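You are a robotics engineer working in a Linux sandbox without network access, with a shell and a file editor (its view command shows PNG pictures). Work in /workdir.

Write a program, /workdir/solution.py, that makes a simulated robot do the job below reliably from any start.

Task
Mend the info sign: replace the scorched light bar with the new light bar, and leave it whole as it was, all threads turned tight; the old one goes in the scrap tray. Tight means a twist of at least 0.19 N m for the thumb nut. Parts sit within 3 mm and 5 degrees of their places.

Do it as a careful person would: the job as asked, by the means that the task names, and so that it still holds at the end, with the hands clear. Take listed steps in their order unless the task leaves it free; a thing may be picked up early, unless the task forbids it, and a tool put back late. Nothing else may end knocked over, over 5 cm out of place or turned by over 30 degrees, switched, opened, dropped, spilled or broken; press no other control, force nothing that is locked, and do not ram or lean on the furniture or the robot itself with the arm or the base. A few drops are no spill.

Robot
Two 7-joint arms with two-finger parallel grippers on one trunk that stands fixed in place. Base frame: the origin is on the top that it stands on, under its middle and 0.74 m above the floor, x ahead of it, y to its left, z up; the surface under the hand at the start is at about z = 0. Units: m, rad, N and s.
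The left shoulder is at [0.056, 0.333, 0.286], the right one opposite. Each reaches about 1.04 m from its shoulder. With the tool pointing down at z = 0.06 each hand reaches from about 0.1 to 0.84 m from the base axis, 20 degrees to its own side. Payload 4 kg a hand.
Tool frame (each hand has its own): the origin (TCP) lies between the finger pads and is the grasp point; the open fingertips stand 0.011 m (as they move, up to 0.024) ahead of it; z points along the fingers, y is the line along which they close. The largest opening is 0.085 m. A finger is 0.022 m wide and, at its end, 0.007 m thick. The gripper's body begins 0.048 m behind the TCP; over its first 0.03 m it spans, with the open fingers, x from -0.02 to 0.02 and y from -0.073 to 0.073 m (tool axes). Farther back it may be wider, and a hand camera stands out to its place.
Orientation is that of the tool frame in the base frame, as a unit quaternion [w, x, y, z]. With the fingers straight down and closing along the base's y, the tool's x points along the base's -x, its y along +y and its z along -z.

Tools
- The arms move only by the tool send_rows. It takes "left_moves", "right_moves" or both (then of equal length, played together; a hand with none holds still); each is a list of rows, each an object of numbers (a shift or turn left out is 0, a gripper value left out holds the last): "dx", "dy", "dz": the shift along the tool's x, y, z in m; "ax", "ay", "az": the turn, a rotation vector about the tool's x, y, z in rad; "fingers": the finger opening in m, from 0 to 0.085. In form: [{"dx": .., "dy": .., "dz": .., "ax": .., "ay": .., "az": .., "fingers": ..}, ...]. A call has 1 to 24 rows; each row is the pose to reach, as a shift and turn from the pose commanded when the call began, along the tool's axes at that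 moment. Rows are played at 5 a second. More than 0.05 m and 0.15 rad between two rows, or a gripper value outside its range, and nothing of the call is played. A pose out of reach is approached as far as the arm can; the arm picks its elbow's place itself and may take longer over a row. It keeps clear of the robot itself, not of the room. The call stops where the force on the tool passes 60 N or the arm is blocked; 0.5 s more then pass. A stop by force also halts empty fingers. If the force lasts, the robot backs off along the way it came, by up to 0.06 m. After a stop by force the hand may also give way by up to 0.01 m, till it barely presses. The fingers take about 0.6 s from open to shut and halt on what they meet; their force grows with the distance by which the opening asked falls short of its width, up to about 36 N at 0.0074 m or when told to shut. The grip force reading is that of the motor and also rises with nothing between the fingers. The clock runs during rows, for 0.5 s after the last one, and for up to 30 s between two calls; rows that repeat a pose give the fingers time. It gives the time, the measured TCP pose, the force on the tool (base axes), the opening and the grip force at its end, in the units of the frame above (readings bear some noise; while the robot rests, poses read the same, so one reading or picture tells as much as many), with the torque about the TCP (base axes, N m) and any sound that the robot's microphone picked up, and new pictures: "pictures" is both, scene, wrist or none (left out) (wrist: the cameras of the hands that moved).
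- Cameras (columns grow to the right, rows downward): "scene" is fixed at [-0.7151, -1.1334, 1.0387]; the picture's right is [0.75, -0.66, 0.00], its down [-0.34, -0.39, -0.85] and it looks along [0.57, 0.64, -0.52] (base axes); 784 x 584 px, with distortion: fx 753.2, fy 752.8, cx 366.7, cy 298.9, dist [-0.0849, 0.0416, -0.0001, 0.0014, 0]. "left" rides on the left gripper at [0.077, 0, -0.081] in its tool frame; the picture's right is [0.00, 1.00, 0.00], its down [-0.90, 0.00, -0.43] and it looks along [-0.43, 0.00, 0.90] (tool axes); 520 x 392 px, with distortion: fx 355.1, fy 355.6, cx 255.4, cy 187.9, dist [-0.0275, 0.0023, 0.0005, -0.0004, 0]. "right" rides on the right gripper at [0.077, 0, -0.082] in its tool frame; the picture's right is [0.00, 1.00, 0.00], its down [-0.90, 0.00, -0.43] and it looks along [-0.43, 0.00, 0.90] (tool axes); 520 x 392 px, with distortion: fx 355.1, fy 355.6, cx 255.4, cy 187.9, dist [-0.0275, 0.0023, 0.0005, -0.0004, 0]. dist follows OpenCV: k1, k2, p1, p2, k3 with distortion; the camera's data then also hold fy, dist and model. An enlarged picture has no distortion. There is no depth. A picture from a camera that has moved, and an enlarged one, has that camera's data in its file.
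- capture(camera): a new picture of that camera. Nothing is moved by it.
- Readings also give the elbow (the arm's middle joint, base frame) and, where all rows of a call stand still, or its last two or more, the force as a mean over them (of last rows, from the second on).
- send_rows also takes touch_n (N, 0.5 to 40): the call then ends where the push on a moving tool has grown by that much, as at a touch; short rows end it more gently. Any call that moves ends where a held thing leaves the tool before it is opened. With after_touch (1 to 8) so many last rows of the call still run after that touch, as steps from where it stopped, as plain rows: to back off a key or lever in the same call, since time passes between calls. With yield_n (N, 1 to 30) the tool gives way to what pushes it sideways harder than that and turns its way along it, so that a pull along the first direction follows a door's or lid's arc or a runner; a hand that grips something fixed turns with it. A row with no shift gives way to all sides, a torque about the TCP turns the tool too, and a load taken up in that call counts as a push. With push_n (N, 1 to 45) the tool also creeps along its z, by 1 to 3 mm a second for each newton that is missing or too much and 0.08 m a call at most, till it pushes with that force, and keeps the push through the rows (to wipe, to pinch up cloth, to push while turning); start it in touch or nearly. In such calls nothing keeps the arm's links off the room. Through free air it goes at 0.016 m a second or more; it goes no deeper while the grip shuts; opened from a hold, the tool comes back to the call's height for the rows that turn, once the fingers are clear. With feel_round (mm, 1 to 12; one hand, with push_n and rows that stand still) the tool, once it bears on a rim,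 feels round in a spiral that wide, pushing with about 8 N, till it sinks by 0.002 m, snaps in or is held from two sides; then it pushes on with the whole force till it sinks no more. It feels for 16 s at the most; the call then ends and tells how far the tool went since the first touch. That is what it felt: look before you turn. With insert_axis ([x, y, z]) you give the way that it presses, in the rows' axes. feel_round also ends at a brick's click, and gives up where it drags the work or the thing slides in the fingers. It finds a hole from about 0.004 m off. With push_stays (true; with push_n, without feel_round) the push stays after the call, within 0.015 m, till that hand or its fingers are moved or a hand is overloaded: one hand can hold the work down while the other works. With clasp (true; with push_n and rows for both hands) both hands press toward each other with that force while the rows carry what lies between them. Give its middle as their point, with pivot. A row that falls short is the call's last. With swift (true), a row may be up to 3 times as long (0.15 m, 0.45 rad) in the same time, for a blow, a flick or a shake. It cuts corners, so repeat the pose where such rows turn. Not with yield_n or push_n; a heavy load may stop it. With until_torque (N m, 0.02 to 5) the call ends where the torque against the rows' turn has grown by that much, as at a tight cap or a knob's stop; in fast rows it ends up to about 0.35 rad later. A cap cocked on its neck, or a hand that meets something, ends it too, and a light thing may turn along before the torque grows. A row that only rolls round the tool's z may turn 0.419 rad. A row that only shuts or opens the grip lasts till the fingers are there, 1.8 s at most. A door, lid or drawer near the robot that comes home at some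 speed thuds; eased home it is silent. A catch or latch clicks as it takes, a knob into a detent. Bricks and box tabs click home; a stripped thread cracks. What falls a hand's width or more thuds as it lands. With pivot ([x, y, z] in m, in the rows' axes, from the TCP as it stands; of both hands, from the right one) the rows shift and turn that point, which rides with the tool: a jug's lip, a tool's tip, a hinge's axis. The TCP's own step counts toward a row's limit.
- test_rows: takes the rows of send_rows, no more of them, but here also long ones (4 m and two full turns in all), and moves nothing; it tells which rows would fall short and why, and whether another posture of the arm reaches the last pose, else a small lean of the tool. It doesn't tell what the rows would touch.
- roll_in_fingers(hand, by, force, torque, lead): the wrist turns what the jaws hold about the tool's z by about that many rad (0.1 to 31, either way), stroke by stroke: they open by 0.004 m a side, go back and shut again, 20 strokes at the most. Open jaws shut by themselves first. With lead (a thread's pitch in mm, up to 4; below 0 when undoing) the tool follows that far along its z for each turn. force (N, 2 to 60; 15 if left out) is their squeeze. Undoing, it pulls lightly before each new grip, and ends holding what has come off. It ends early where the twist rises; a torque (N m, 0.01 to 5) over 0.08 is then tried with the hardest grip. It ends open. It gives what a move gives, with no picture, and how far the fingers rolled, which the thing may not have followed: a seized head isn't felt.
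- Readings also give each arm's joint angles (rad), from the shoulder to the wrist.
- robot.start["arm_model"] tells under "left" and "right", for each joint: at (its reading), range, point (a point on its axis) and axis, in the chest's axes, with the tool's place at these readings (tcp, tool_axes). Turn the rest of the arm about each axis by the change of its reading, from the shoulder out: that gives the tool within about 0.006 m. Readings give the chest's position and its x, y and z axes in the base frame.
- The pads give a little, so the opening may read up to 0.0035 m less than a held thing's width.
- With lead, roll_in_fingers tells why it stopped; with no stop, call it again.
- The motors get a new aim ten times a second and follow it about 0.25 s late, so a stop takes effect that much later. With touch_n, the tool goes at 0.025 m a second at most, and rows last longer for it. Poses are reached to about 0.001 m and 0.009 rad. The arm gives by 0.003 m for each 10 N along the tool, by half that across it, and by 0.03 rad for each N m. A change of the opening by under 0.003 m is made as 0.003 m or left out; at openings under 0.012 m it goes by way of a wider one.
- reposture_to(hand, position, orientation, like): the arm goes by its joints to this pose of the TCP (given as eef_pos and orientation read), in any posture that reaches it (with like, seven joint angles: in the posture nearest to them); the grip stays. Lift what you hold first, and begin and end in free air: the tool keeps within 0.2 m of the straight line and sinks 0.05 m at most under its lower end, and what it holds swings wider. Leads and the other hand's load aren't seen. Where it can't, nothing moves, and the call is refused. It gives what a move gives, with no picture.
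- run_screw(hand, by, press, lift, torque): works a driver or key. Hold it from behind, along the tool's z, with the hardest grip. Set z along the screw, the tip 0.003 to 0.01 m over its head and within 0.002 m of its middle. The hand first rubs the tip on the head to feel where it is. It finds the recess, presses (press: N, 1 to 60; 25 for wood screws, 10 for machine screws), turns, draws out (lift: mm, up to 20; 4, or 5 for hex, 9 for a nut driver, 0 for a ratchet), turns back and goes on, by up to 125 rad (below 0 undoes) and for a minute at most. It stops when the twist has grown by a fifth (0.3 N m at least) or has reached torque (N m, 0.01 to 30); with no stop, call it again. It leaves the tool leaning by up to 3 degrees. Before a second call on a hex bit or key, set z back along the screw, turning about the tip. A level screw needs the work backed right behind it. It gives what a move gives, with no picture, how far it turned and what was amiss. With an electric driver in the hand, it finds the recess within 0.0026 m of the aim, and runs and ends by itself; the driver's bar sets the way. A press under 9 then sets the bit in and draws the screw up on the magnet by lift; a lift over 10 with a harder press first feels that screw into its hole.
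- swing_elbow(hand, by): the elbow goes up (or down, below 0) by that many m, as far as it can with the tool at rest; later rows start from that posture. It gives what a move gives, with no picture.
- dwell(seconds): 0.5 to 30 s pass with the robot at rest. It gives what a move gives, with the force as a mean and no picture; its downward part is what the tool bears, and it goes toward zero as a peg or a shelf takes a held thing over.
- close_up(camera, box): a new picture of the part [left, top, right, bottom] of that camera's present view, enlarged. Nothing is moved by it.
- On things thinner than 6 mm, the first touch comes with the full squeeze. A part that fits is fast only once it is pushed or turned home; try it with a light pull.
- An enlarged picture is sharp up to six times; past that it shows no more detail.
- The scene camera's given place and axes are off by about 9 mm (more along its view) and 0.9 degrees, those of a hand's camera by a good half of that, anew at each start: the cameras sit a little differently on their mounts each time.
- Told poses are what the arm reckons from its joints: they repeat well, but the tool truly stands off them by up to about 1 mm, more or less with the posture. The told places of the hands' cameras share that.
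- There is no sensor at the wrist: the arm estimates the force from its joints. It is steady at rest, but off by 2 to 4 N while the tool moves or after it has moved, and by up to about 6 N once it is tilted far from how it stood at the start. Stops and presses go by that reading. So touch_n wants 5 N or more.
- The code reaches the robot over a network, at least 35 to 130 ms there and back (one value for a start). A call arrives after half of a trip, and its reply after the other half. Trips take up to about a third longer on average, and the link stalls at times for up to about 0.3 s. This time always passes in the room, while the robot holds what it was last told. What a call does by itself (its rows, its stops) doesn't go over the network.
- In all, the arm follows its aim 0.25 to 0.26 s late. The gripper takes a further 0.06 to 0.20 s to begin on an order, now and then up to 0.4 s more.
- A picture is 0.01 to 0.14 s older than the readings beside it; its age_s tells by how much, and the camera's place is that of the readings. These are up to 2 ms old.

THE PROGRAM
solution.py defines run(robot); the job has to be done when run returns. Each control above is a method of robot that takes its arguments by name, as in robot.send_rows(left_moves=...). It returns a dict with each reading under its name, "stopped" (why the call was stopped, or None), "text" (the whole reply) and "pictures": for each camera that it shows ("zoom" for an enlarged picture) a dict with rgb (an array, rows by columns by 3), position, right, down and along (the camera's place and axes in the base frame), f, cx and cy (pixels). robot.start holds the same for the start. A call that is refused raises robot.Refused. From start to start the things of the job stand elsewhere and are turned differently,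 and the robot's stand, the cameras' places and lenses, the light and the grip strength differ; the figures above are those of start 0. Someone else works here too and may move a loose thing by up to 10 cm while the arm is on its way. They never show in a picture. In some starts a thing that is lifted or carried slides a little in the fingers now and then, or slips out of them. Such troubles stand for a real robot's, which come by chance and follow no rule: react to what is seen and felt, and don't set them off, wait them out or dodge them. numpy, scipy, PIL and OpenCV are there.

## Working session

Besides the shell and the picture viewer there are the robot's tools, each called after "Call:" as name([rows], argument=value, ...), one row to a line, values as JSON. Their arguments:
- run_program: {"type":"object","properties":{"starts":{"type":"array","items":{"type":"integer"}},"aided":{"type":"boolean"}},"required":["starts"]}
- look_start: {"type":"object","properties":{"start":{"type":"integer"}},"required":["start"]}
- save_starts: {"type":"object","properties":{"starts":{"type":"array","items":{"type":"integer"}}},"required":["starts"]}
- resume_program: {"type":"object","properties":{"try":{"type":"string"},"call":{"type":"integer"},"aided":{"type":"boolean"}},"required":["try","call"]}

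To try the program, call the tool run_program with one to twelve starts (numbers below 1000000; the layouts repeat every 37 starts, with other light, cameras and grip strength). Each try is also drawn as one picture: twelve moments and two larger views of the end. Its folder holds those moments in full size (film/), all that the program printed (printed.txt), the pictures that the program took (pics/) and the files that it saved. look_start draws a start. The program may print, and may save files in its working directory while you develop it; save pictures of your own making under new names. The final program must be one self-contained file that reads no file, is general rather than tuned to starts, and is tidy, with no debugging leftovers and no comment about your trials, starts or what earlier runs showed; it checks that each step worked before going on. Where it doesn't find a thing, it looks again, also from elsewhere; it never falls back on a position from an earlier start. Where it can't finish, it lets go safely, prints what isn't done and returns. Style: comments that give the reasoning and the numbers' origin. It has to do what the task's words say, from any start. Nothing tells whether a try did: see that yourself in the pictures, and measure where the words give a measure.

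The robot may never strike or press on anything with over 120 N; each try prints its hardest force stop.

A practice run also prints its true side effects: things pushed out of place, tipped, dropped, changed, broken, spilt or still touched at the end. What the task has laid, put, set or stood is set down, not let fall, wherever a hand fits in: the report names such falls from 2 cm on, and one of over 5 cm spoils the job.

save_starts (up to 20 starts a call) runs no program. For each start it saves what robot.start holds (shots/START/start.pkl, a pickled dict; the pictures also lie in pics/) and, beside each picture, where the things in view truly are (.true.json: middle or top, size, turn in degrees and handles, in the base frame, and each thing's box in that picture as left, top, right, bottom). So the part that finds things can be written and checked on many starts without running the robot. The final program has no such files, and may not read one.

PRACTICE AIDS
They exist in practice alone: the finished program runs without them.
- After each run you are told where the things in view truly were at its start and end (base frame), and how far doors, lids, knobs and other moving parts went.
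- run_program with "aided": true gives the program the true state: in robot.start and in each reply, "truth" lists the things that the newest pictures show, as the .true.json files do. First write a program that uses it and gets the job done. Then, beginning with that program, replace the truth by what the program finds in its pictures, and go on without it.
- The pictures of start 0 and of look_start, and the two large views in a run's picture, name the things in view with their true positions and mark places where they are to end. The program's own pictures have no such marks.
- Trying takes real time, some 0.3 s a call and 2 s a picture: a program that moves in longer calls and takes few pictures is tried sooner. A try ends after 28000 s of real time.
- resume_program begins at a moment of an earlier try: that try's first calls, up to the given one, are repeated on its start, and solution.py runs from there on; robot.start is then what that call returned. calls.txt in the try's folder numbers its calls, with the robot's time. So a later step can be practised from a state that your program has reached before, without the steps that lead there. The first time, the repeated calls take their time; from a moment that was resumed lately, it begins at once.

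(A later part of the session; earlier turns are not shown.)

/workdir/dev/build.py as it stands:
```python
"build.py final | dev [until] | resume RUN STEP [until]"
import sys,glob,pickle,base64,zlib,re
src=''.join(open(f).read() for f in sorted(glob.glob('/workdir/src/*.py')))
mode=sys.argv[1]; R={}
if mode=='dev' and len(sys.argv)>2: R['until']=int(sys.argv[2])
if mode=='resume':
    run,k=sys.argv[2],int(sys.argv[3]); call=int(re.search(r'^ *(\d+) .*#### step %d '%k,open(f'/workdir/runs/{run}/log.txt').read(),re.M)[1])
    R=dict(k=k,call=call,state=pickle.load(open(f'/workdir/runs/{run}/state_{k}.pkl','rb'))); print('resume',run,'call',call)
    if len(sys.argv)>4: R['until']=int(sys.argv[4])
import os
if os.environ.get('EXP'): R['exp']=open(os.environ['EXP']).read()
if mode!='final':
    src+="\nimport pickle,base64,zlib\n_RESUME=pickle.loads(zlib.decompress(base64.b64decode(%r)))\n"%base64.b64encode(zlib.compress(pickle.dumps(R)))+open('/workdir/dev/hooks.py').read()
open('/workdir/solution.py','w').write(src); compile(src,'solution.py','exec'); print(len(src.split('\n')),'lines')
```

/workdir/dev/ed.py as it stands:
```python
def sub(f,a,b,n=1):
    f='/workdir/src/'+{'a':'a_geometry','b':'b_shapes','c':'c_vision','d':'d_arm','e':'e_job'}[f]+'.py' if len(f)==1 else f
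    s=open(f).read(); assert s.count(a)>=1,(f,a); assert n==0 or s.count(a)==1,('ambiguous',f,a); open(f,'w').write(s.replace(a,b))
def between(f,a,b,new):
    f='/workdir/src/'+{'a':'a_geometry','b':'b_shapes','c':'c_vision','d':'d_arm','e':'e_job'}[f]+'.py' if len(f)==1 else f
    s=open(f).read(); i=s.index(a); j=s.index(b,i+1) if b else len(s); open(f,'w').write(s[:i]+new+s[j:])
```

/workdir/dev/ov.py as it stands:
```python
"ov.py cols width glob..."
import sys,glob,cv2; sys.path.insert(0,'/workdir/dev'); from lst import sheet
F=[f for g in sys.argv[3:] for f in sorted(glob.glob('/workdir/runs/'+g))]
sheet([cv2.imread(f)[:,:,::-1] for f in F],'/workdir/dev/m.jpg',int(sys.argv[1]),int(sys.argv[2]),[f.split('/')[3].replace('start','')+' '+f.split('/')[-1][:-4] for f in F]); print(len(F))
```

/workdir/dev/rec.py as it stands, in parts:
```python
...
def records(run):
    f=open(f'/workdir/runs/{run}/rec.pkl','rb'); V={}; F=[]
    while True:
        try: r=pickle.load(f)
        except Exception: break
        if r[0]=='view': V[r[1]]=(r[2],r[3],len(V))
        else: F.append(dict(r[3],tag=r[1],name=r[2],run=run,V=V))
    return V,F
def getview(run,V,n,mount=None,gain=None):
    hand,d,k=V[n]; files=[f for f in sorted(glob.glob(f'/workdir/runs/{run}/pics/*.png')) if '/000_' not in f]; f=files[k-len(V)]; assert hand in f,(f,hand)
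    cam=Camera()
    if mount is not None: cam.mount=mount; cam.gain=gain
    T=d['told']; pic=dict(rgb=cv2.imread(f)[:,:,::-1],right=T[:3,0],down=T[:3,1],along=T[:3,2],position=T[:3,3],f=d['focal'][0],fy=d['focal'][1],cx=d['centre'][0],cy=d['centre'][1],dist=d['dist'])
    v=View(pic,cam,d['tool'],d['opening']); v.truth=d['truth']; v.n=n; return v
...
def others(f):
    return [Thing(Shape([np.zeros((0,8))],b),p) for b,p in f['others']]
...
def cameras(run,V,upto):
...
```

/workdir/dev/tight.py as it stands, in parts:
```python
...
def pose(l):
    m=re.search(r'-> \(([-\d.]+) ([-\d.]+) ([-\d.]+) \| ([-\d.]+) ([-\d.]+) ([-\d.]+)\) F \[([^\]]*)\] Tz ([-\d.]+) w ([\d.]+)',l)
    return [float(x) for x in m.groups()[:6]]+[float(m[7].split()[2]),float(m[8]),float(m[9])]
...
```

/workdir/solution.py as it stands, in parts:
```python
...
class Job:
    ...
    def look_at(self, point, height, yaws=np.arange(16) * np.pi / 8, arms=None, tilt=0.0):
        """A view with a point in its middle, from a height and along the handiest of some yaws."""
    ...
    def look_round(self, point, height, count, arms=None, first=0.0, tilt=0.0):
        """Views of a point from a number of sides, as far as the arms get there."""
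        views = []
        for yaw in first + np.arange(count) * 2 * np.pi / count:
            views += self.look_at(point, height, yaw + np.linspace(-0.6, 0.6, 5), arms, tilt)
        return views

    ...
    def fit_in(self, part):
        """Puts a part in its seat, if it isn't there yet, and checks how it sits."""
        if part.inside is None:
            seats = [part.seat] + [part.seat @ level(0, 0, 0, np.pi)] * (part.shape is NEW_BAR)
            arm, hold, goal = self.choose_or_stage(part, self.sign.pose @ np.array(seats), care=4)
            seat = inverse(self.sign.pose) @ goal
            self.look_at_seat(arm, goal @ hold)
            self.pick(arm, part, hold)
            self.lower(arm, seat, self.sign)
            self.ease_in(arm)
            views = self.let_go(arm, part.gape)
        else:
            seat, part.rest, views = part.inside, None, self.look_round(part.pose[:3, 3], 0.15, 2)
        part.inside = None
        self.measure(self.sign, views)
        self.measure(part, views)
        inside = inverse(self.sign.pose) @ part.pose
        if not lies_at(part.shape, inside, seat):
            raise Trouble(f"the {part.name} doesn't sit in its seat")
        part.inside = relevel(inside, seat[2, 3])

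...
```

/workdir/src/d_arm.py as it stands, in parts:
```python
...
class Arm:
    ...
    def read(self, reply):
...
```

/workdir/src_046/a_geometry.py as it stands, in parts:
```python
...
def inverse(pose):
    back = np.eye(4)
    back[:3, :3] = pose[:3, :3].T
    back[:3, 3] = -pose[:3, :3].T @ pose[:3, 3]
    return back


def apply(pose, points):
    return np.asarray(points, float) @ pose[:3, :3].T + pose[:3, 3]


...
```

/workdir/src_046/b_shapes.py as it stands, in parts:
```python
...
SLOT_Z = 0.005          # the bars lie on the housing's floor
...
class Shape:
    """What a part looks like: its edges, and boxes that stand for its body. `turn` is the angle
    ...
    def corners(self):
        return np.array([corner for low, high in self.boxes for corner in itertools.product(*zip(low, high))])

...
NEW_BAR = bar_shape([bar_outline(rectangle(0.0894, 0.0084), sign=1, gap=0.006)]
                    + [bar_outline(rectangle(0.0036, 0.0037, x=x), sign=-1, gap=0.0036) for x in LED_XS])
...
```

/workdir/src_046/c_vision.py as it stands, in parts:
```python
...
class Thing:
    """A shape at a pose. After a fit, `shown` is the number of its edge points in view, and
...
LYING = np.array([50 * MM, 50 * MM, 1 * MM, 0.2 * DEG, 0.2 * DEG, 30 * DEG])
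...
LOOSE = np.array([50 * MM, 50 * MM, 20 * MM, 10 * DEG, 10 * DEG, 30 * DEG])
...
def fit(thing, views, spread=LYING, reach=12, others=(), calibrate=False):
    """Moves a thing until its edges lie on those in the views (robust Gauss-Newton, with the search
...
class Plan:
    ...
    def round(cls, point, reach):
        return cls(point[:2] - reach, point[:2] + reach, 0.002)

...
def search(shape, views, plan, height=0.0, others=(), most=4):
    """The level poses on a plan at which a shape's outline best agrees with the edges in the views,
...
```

Call:
run_program(starts=[162,165], aided=true)

```text
start 162: the program ran to its end; ended at 905 s after 422 calls; force stops 0; side effects: none; picture: runs/061_start162/film.png
truly, at the start (base frame, m): sign housing middle [0.432, -0.092, 0.027], turned -82.0 degrees; new light bar middle [0.219, -0.164, 0.008], turned -49.0 degrees; sign face middle [0.432, -0.092, 0.047], turned -82.0 degrees; sign frame middle [0.432, -0.092, 0.047], turned -82.0 degrees; thumb nut middle [0.412, 0.051, 0.053], turned -82.0 degrees; thumb nut middle [0.452, -0.236, 0.053], turned -82.0 degrees; scrap top [0.274, -0.45, 0.004], turned 100.0 degrees; repair leaflet middle [0.696, -0.012, 0.133], turned -97.0 degrees; scrap tray middle [0.274, -0.45, 0.014], turned 100.0 degrees
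truly, at the end (base frame, m): sign housing middle [0.43, -0.092, 0.027], turned -82.0 degrees; sign face middle [0.431, -0.092, 0.047], turned -82.0 degrees; sign frame middle [0.431, -0.091, 0.047], turned -82.0 degrees; thumb nut middle [0.28, 0.091, 0.008], turned -46.0 degrees; thumb nut middle [0.42, -0.349, 0.008], turned -44.0 degrees; scorched light bar middle [0.275, -0.449, 0.012], turned -80.0 degrees; scrap top [0.274, -0.45, 0.004], turned 100.0 degrees; repair leaflet middle [0.696, -0.012, 0.133], turned -97.0 degrees
Setback: the scorched bar slipped out of the fingers.
Setback: the frame slipped out of the fingers.
Setback: the frame slipped out of the fingers.
The sign is mended.

start 165: the program ran to its end; ended at 755 s after 363 calls; force stops 0; side effects: none; picture: runs/061_start165/film.png
truly, at the start (base frame, m): sign housing middle [0.281, -0.065, 0.027], turned -37.0 degrees; new light bar middle [0.233, -0.369, 0.008], turned 138.0 degrees; sign face middle [0.281, -0.065, 0.047], turned -37.0 degrees; sign frame middle [0.281, -0.065, 0.047], turned -37.0 degrees; thumb nut middle [0.165, 0.022, 0.053], turned -37.0 degrees; thumb nut middle [0.397, -0.151, 0.053], turned -37.0 degrees; scrap top [0.426, -0.378, 0.004], turned -85.0 degrees; scrap tray middle [0.426, -0.378, 0.014], turned -85.0 degrees; repair leaflet middle [0.632, -0.078, 0.133], turned -93.0 degrees
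truly, at the end (base frame, m): sign housing middle [0.281, -0.065, 0.027], turned -37.0 degrees; sign face middle [0.28, -0.065, 0.047], turned -37.0 degrees; sign frame middle [0.28, -0.066, 0.047], turned -37.0 degrees; thumb nut middle [0.28, -0.27, 0.008], turned 2.0 degrees; scorched light bar middle [0.426, -0.378, 0.012], turned -85.0 degrees; scrap top [0.426, -0.378, 0.004], turned -85.0 degrees; scrap tray middle [0.426, -0.378, 0.014], turned -85.0 degrees; repair leaflet middle [0.632, -0.078, 0.133], turned -93.0 degrees
Setback: the light bar doesn't sit in its seat.
The sign is mended.
```

```bash
cd /workdir; cp dev/final_060.py solution.py; for r in 162 165; do echo "=== $r"; grep -B3 -A2 TROUBLE runs/061_start$r/log.txt | sed -e 's/ q \[[^]]*\]//' | cut -c1-200; echo; grep -E "####|measure sign" runs/061_start$r/log.txt | awk '/####/{s=$5} /measure/{match($0,/s[01]\.[0-9]+ n[0-9]+/); printf "%s:%s  ", s, substr($0,RSTART,RLENGTH)}'; echo; done
```

```text
=== 162
 204  503.9     R send 1x{'fingers': 0.0}  -> (433.6 -116.5 35.4 | -0.04 -11.79 98.24) F [-0.1  0.3  0.9] Tz 0.17 w 0.0179  
 204  503.9 == lift right scorched bar
 205  505.2     R send 1x{'dx': -0.0033, 'dz': -0.0157} {'touch_n': 8} -> (434.0 -116.3 50.9 | -0.04 -11.79 98.24) F [-0.3  1.  -0.7] Tz 0.02 w 0.0068  
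 205  505.2 TROUBLE the scorched bar slipped out of the fingers
 206  506.2     R send 1x{'fingers': 0.0148}  -> (433.9 -116.4 50.8 | -0.04 -11.79 98.24) F [-0.5  0.9 -0.6] Tz 0.02 w 0.0148  
 207  507.3     R send 2x{'dx': -0.0122, 'dz': -0.058}  -> (433.9 -116.2 110.8 | -0.12 -11.71 98.24) F [-0.2  0.7 -0.4] Tz 0.2 w 0.0148  
--
 345  758.2 == lower left  sign
 346  759.4     L send 2x{'dy': 0.0002, 'dz': -0.0643}  -> (478.9 354.0 113.8 | 0.00 -0.00 -90.65) F [ 0.   1.7 -0.4] Tz -0.15 w 0.0129  
 347  761.2     L repo   -> (516.5 274.0 114.8 | -0.24 -0.08 -88.54) F [ 0.1  2.8 -0.2] Tz -0.06 w 0.0 STOP stopped (left hand): the held thing left the tool; the commanded pose is now the measured on
 347  761.2 TROUBLE the frame slipped out of the fingers
 348  762.3     L send 1x{'fingers': 0.008}  -> (516.8 274.6 115.1 | -0.08 -0.08 -88.54) F [-1.2  1.4 -0.5] Tz -0.05 w 0.008  
 349  763.8     L send 1x{'fingers': 0.085}  -> (516.8 274.6 115.1 | -0.08 -0.08 -88.54) F [-1.3  1.5 -0.5] Tz -0.05 w 0.0851  
--
 375  823.4     L send 1x{'fingers': 0.0}  -> (511.2 290.1 26.4 | -0.08 -0.08 -89.03) F [-1.1  1.7  0.1] Tz -0.21 w 0.0133  
 375  823.4 == lift left frame
 376  825.0     L send 1x{'dz': -0.022} {'touch_n': 8} -> (511.5 289.8 48.8 | 0.00 -0.00 -89.11) F [0.5 2.1 0.2] Tz -0.14 w 0.0 STOP stopped in row 1 (left hand): the held thing left the tool; the com
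 376  825.0 TROUBLE the frame slipped out of the fingers
 377  826.1     L send 1x{'fingers': 0.008}  -> (511.5 289.9 48.8 | 0.00 -0.00 -89.11) F [0.5 2.2 0.3] Tz -0.15 w 0.008  
 378  827.2     L send 2x{'dz': -0.0602}  -> (511.7 289.8 109.2 | 0.16 -0.00 -89.11) F [-0.5  2.7 -1. ] Tz -0.13 w 0.008  

3:s0.99 n244  4:s0.96 n158  5:s0.96 n235  6:s1.00 n268  7:s0.86 n473  8:s0.94 n336  9:s0.89 n470  9:s0.85 n791  9:s0.91 n215  9:s0.68 n171  9:s0.81 n744  10:s0.84 n732  11:s0.82 n746  12:s0.84 n424  12:s0.82 n702  12:s0.00 n0  12:s0.00 n0  12:s1.00 n166  13:s0.98 n275  13:s0.98 n414  13:s0.99 n275  13:s0.99 n410  13:s0.99 n277  13:s1.00 n414  13:s0.00 n0  13:s0.00 n0  13:s0.96 n270  
=== 165
 263  606.4     R repo   -> (334.3 -46.5 150.2 | 0.22 0.07 145.34) F [ 0.2 -1.7  0. ] Tz 0.16 w 0.0851  
 264  606.4 measure sign (280.9 -65.7 -1.0 | 0.11 -0.09 -36.72) d [-0.5   0.39 -1.    0.11 -0.09 -0.03] s0.60 n812 fits 1 TRUE [281. -65.] z0 y-37.0 t0
 264  606.4 measure light bar (308.9 -28.0 0.8 | -0.03 -0.57 -37.04) d [-0.51  1.4  -3.76 -0.03 -0.61 -0.34] s0.78 n258 fits 3 TRUE [308. -29.] z5 y-37.0 t0
 264  606.4 TROUBLE the light bar doesn't sit in its seat
 264  606.4 == fit_in light bar
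 264  606.4 == choose light bar    

3:s0.98 n198  4:s0.96 n117  5:s0.98 n333  6:s1.00 n291  7:s0.89 n481  8:s0.87 n431  9:s0.96 n381  9:s0.94 n655  9:s0.99 n170  9:s0.88 n156  9:s0.92 n590  10:s0.60 n812  10:s0.81 n406  10:s0.81 n687  10:s0.82 n196  10:s0.91 n161  10:s0.83 n703  11:s0.72 n748  12:s0.89 n412  12:s0.84 n724  12:s0.00 n0  12:s0.00 n0  12:s0.99 n185  13:s0.99 n295  13:s0.99 n433  13:s0.90 n73  13:s0.95 n42  13:s0.88 n41  
```

```bash
cd /workdir; awk '/#### step 10 /,/TROUBLE/' runs/061_start165/log.txt | cut -c1-260; grep calibrate runs/061_start165/log.txt | cut -c1-200; ls runs/061_start165/ov | sed -n 1,200p | tr '\n' ' '; python dev/ov.py 2 780 'runs/061_start165/ov/0264*'; ls runs/061_start165/pics | tail -120 | head -40 | tr '\n' ' '
```

```text
 257  586.0 #### step 10 cpu 14
 257  586.0 == fit_in light bar
 258  593.1     L repo   -> (283.1 -47.5 149.6 | 0.14 0.08 34.19) F [-1.1  0.3  0.8] Tz -0.06 w 0.0851 q [ 1.04  0.48  0.    1.77 -0.    0.89  1.51]  
 260  596.8     L repo   -> (470.2 348.3 303.7 | 0.16 -0.01 95.84) F [-1.7 -0.8 -0.1] Tz -0.12 w 0.0851 q [-0.04  0.26  0.02  1.57 -0.    1.32  1.52]  
 261  600.2     L repo   -> (199.6 620.3 450.2 | -0.22 -0.05 157.27) F [-1.6  1.   0.7] Tz -0.09 w 0.0851 q [-0.95  0.02  0.18  1.38 -0.    1.74  1.53]  
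 262  603.3     R repo   -> (445.1 -392.5 297.7 | 0.43 0.88 93.81) F [-0.8 -2.6 -0.2] Tz 0.24 w 0.0851 q [-0.1   0.21  0.07  1.65  0.    1.28 -1.34]  
 263  606.4     R repo   -> (334.3 -46.5 150.2 | 0.22 0.07 145.34) F [ 0.2 -1.7  0. ] Tz 0.16 w 0.0851 q [ 0.79  0.4  -0.02  1.92  0.01  0.83 -1.42]  
 264  606.4 measure sign (280.9 -65.7 -1.0 | 0.11 -0.09 -36.72) d [-0.5   0.39 -1.    0.11 -0.09 -0.03] s0.60 n812 fits 1 TRUE [281. -65.] z0 y-37.0 t0
 264  606.4 measure light bar (308.9 -28.0 0.8 | -0.03 -0.57 -37.04) d [-0.51  1.4  -3.76 -0.03 -0.61 -0.34] s0.78 n258 fits 3 TRUE [308. -29.] z5 y-37.0 t0
 264  606.4 TROUBLE the light bar doesn't sit in its seat
  24   52.8 == calibrate right 
  38   96.4 calibrate 3 (282.1 -64.1 4.3 | 0.13 0.00 -36.85) s0.95 n1735 mount [ 6.01  4.03  3.78 -0.01  0.03 -0.3 ] TRUE [281. -65.] z0 y-37.0 t0
  38   96.4 calibrate 6 (281.8 -64.5 0.1 | -0.02 -0.03 -36.98) s0.96 n3047 mount [ 6.14  3.12  7.01  0.1   0.03 -0.21] TRUE [281. -65.] z0 y-37.0 t0
  38   96.4 == calibrate left 
  55  144.3 calibrate 3 (281.7 -65.5 0.0 | 0.06 -0.03 -36.72) s0.96 n1735 mount [-0.73  3.84  0.03  0.06  0.05  0.06] TRUE [281. -65.] z0 y-37.0 t0
  55  144.3 calibrate 6 (281.4 -65.6 -0.2 | 0.03 -0.02 -36.64) s0.97 n3155 mount [-0.56  4.02 -0.04  0.11  0.05  0.01] TRUE [281. -65.] z0 y-37.0 t0
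0062_close_scraptray.jpg 0064_close_newbar.jpg 0064_recognise_bar.jpg 0069_measure_sign.jpg 0069_measure_thumbnut.jpg 0071_measure_thumbnut.jpg 0099_check_hold_thumbnut.jpg 0101_check_hold_thumbnut.jpg 0108_measure_thumbnut.jpg 0114_measure_sign.jpg 0114_measure_thumbnut.jpg 0116_measure_thumbnut.jpg 0144_check_hold_thumbnut.jpg 0146_check_hold_thumbnut.jpg 0153_measure_thumbnut.jpg 0159_measure_frame.jpg 0159_measure_sign.jpg 0161_measure_frame.jpg 0168_check_hold_frame.jpg 0170_check_hold_frame.jpg 0177_measure_frame.jpg 0180_measure_face.jpg 0180_measure_sign.jpg 0182_measure_face.jpg 0189_check_hold_face.jpg 0191_check_hold_face.jpg 0198_measure_face.jpg 0200_measure_sign.jpg 0204_measure_scraptray.jpg 0206_measure_scorchedbar.jpg 0206_measure_sign.jpg 0208_measure_scorchedbar.jpg 0215_check_hold_scorchedbar.jpg 0215_measure_scraptray.jpg 0217_check_hold_scorchedbar.jpg 0217_measure_scraptray.jpg 0224_measure_scorchedbar.jpg 0225_measure_scraptray.jpg 0230_measure_sign.jpg 0232_measure_sign.jpg 0235_measure_newbar.jpg 0237_measure_newbar.jpg 0244_check_hold_newbar.jpg 0244_measure_sign.jpg 0246_check_hold_newbar.jpg 0246_measure_sign.jpg 0257_measure_newbar.jpg 0257_measure_sign.jpg 0264_measure_lightbar.jpg 0264_measure_sign.jpg 0269_measure_sign.jpg 0271_measure_sign.jpg 0274_measure_lightbar.jpg 0283_check_hold_lightbar.jpg 0283_measure_sign.jpg 0285_check_hold_lightbar.jpg 0285_measure_sign.jpg 0296_measure_lightbar.jpg 0296_measure_sign.jpg 0303_measure_lightbar.jpg 0303_measure_sign.jpg 0308_measure_sign.jpg 0310_measure_sign.jpg 0312_measure_face.jpg 0314_measure_face.jpg 0321_check_hold_face.jpg 0321_measure_sign.jpg 0323_check_hold_face.jpg 0323_measure_sign.jpg 0334_measure_face.jpg 0334_measure_sign.jpg 0337_measure_sign.jpg 0339_measure_sign.jpg 0341_measure_frame.jpg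 0343_measure_frame.jpg 0350_check_hold_frame.jpg 0350_measure_sign.jpg 0352_check_hold_frame.jpg 0352_measure_sign.jpg 0363_measure_frame.jpg 0363_measure_sign.jpg 183_right.json 183_right.png 188_right.json 188_right.png 190_right.json 190_right.png 197_left.json 197_left.png 199_left.json 199_left.png 206_left.json 206_left.png 208_left.json 208_left.png 213_left.json 213_left.png 215_left.json 215_left.png 219_left.json 219_left.png 221_left.json 221_left.png 228_left.json 228_left.png 230_left.json 230_left.png 236_left.json 236_left.png 238_left.json 238_left.png 240_left.json 240_left.png 244_right.json 244_right.png 246_right.json 246_right.png 248_right.json 248_right.png 256_right.json 256_right.png Traceback (most recent call last):
  File "/workdir/dev/ov.py", line 4, in <module>
    sheet([cv2.imread(f)[:,:,::-1] for f in F],'/workdir/dev/m.jpg',int(sys.argv[1]),int(sys.argv[2]),[f.split('/')[3].replace('start','')+' '+f.split('/')[-1][:-4] for f in F]); print(len(F))
    ~~~~~^^^^^^^^^^^^^^^^^^^^^^^^^^^^^^^^^^^^^^^^^^^^^^^^^^^^^^^^^^^^^^^^^^^^^^^^^^^^^^^^^^^^^^^^^^^^^^^^^^^^^^^^^^^^^^^^^^^^^^^^^^^^^^^^^^^^^^^^^^^^^^^^^^^^^^^^^^^^^^^^^^^^^^^^
  File "/workdir/dev/lst.py", line 9, in sheet
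    h=int(w*ims[0].shape[0]/ims[0].shape[1]); out=[]
            ~~~^^^
IndexError: list index out of range
```

View /workdir/dev/m.jpg

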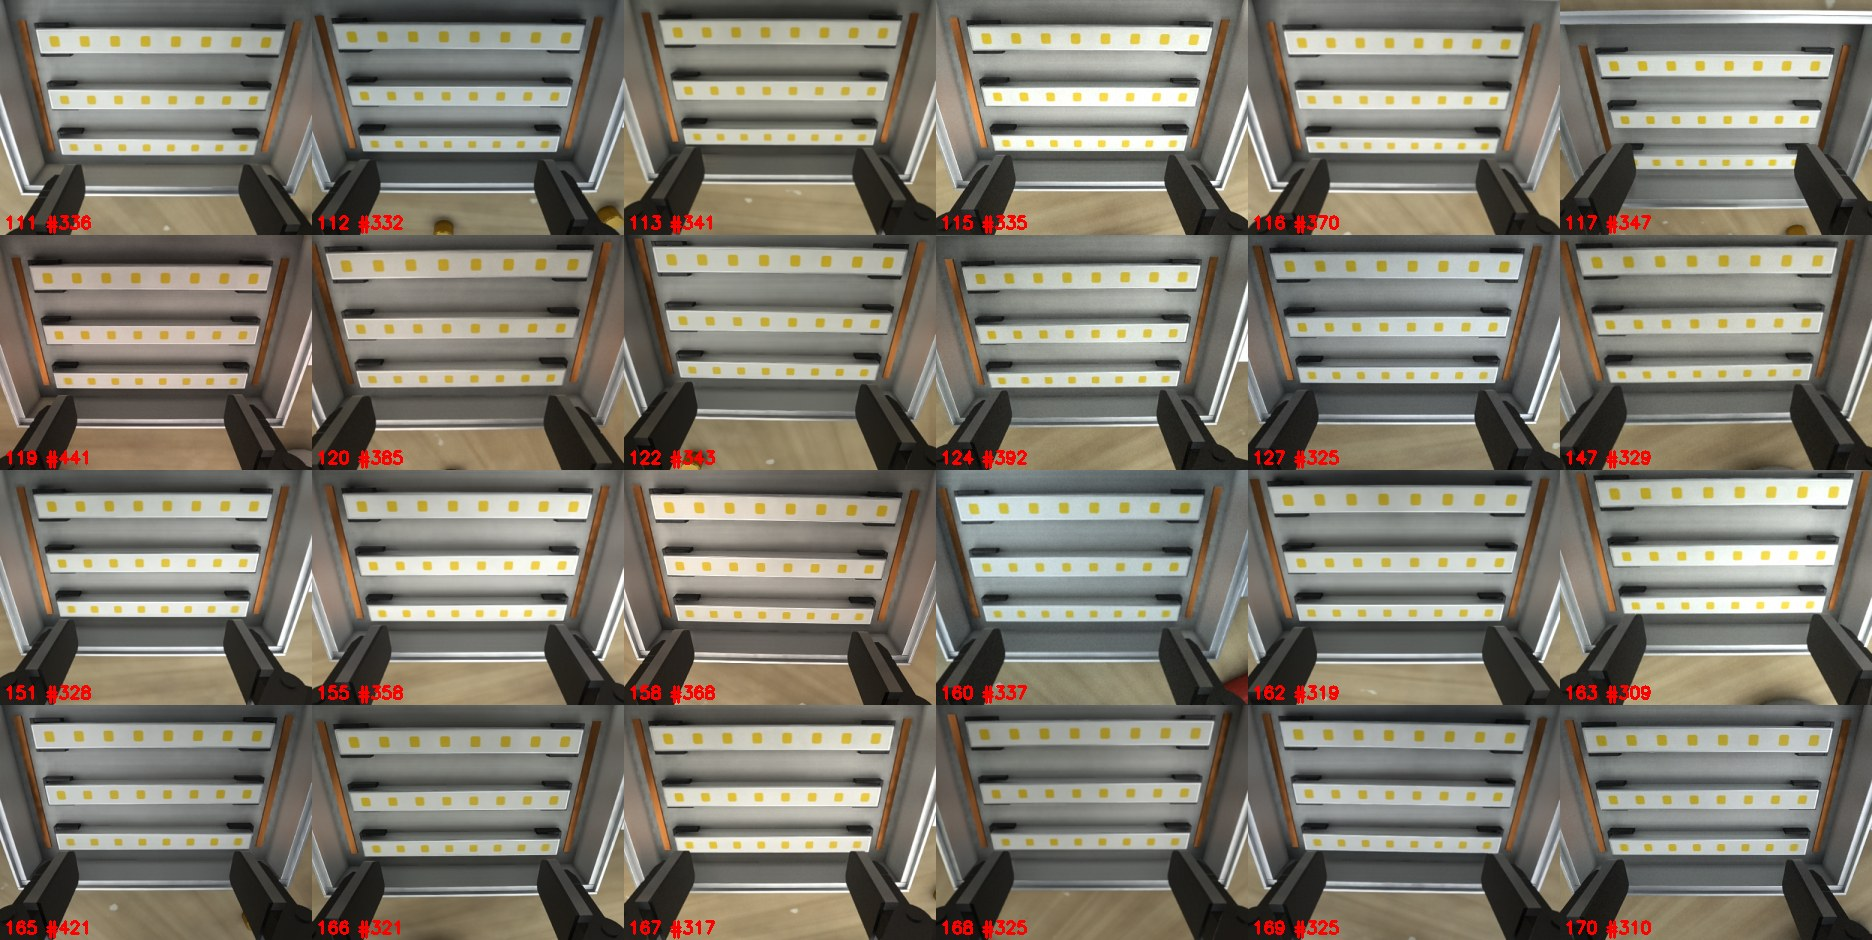

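```bash
cd /workdir; cat > dev/twoarm.py <<'EOF'
import re,glob,sys,numpy as np,pickle
R=[]
for f in sorted(sum((glob.glob(g+'/log.txt') for g in sys.argv[1:]),[])):
    t=open(f).read().split('\n')
    for i,l in enumerate(t):
        if re.search(r'#### step (10|11) ',l):
            j=i+1; arms=[]
            while j<len(t) and 'measure sign' not in t[j]:
                m=re.search(r' ([LR]) repo +-> \(([-\d.]+) ([-\d.]+) ([-\d.]+) \| [-\d.]+ [-\d.]+ ([-\d.]+)',t[j])
                if m and abs(float(m[4])-150)<3: arms.append((m[1],float(m[5])))
                j+=1
            if j+1>=len(t) or not arms: continue
            z=[float(re.search(r'\(([-\d.]+) ([-\d.]+) ([-\d.]+) ',x)[3]) for x in t[j:j+2] if 'measure' in x]
            if len(z)==2: R.append((len({a for a,_ in arms}),len(arms),float(re.search(r' s([01]\.\d+)',t[j])[1]),z[1]-z[0]-5,f.split('/')[1]))
for n in (1,2):
    a=np.array([r[1:4] for r in R if r[0]==n]); print(n,'arms',len(a),'views',np.bincount(a[:,0].astype(int)),'support low',np.sort(a[:,1])[:6],'dz',np.sort(a[:,2])[[0,1,2,-3,-2,-1]].round(1))
EOF
python dev/twoarm.py 'runs/03*' 'runs/04*' 'runs/05*' 'runs/06*'; ls runs/060_start162/pics/*.png | xargs -n1 basename | sort -n | sed 's/.png//;s/_left/L/;s/_right/R/' | tr '\n' ' '
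```

```text
1 arms 24 views [ 0  0 22  2] support low [0.77 0.78 0.8  0.81 0.81 0.82] dz [-1.  -1.  -0.9 -0.3 -0.3 -0.2]
2 arms 51 views [ 0  0 51] support low [0.6  0.61 0.68 0.72 0.72 0.72] dz [-3.2 -1.8 -1.5  0.1  0.3  0.8]
000L 000R 000_scene 008L 011L 014L 017L 022R 025R 028R 031R 034R 039R 041R 044R 049R 051R 059L 061L 064L 068L 070L 073L 079R 082R 085R 088R 091R 093R 128R 130R 135R 137R 143L 145L 178L 180L 185L 187L 190L 192L 199L 201L 206L 209L 211L 213L 220L 222L 228L 230L 232L 237R 239R 241R 249R 251R 256R 258R 259R 265L 267L 270L 272L 279L 281L 291L 293L 295L 300R 306L 311R 317L 319L 321L 323L 330L 332L 342L 344L 346L 348L 350L 352L 359L 361L 371L 373L 378R 380R 387R 393L 396L 399R 401R 407R 409R 413R 415R 426R 430R 432R 434R 436R 438R 441R 443R 445R 452R 454R 504R 506R 512L 514L 523L 525L 574L 576L 
```

```bash
cd /workdir; cat dev/rec.py | head -60
```

```text
from lib import *
import pickle
np.set_printoptions(precision=2,suppress=True,linewidth=200)
def records(run):
    f=open(f'/workdir/runs/{run}/rec.pkl','rb'); V={}; F=[]
    while True:
        try: r=pickle.load(f)
        except Exception: break
        if r[0]=='view': V[r[1]]=(r[2],r[3],len(V))
        else: F.append(dict(r[3],tag=r[1],name=r[2],run=run,V=V))
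    return V,F
def getview(run,V,n,mount=None,gain=None):
    hand,d,k=V[n]; files=[f for f in sorted(glob.glob(f'/workdir/runs/{run}/pics/*.png')) if '/000_' not in f]; f=files[k-len(V)]; assert hand in f,(f,hand)
    cam=Camera()
    if mount is not None: cam.mount=mount; cam.gain=gain
    T=d['told']; pic=dict(rgb=cv2.imread(f)[:,:,::-1],right=T[:3,0],down=T[:3,1],along=T[:3,2],position=T[:3,3],f=d['focal'][0],fy=d['focal'][1],cx=d['centre'][0],cy=d['centre'][1],dist=d['dist'])
    v=View(pic,cam,d['tool'],d['opening']); v.truth=d['truth']; v.n=n; return v
def fitviews(f): return [getview(f['run'],f['V'],n,f['mount'],f['gain']) for n in f['views']]
def others(f):
    return [Thing(Shape([np.zeros((0,8))],b),p) for b,p in f['others']]
import re
def cameras(run,V,upto):
    "mounts (from the log) and gains (from the first survey) as they were at call upto"
    out={}; hand=None
    for l in open(f'/workdir/runs/{run}/log.txt'):
        m=re.match(r' *(\d+) ',l)
        if not m or int(m[1])>upto: break
        if '== calibrate' in l: hand=l.split()[4]
        if 'mount [' in l: x=np.array(l.split('mount [')[1].split(']')[0].split(),float); out[hand]=motion(x[:3]*MM,x[3:]*DEG)
    for hand in out:
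        vs=[getview(run,V,n) for n in list(V)[:8] if V[n][0]==hand]; cam=Camera(); balance_colours(cam,vs); out[hand]=(out[hand],cam.gain)
    return out
```

```bash
cd /workdir/dev; cat > single.py <<'EOF'
from rec import *
R=[]
for d in sorted(glob.glob('/workdir/runs/04[45]_*')+glob.glob('/workdir/runs/058_*')+glob.glob('/workdir/runs/061_*')):
    run=d.split('/')[-1]; V,F=records(run)
    for a,b in zip(F,F[1:]):
        if a['name']=='sign' and b['name']=='light bar' and a['tag']=='measure' and len(a['views'])==2 and abs(V[a['views'][0]][1]['tool'][2,3]-0.15)<0.003:
            cams=cameras(run,V,a['views'][0])
            for n in a['views']:
                v=getview(run,V,n,*cams[V[n][0]])
                s=fit(Thing(Shape([a['edges']],a['boxes']),a['start']),[v],LYING,others=others(a))
                t=fit(Thing(NEW_BAR,b['start']),[v],LOOSE,others=others(b))
                ins=inverse(s.pose)@t.pose; c=apply(ins,NEW_BAR.corners())[:,2]-NEW_BAR.corners()[:,2]-SLOT_Z
                R.append((s.support,t.support,c.mean()*1000,np.ptp(c)*1000))
R=np.array(R); print(len(R))
for k,n in enumerate(['sign s','bar s','height','slant']): print(n,np.sort(R[:,k])[[0,1,2,3,len(R)//2,-4,-3,-2,-1]])
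EOF
python single.py
```

```text
120
sign s [0.73 0.74 0.75 0.77 0.85 0.96 0.96 0.97 0.98]
bar s [0.88 0.9  0.9  0.91 1.   1.   1.   1.   1.  ]
height [-0.9  -0.76 -0.7  -0.7  -0.1   0.7   0.78  0.79  0.8 ]
slant [0.04 0.04 0.05 0.06 0.4  1.37 1.55 1.64 1.89]
```

```bash
cd /workdir; grep -hE " close (scrap tray|new bar|frame|face|scorched bar)| recognise_nut" runs/04[3-9]*/log.txt runs/05*/log.txt runs/06*/log.txt | grep TRUE | python -c "
import sys,re,collections
D=collections.defaultdict(list)
for l in sys.stdin:
    k=re.search(r'(close [a-z ]+|recognise_nut) \(',l)[1]; D[k].append(float(re.search(r' s([01]\.\d+) ',l)[1]))
for k,v in D.items(): print(k,len(v),sorted(v)[:8])
"
python - <<'EOF'
import sys; sys.path.insert(0,'/workdir/dev')
from ed import *
sub('e','''            seat, part.rest, views = part.inside, None, self.look_round(part.pose[:3, 3], 0.15, 2)
''','''            # One view shows both the part and the sign, so the arm's own error drops out.
            seat, part.rest, views = part.inside, None, self.look_at(part.pose[:3, 3], 0.15)
''')
EOF
python dev/build.py final; cp solution.py dev/final_062.py
```

```text
recognise_nut 12 [0.94, 0.95, 0.97, 0.98, 0.99, 0.99, 0.99, 1.0]
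close scrap tray 32 [0.89, 0.91, 0.91, 0.91, 0.91, 0.91, 0.91, 0.91]
close new bar 36 [0.84, 0.96, 0.98, 0.99, 0.99, 0.99, 1.0, 1.0]
close frame 5 [0.93, 0.93, 0.97, 0.98, 0.99]
close face 2 [0.99, 0.99]
close scorched bar 1 [0.98]
1886 lines
```

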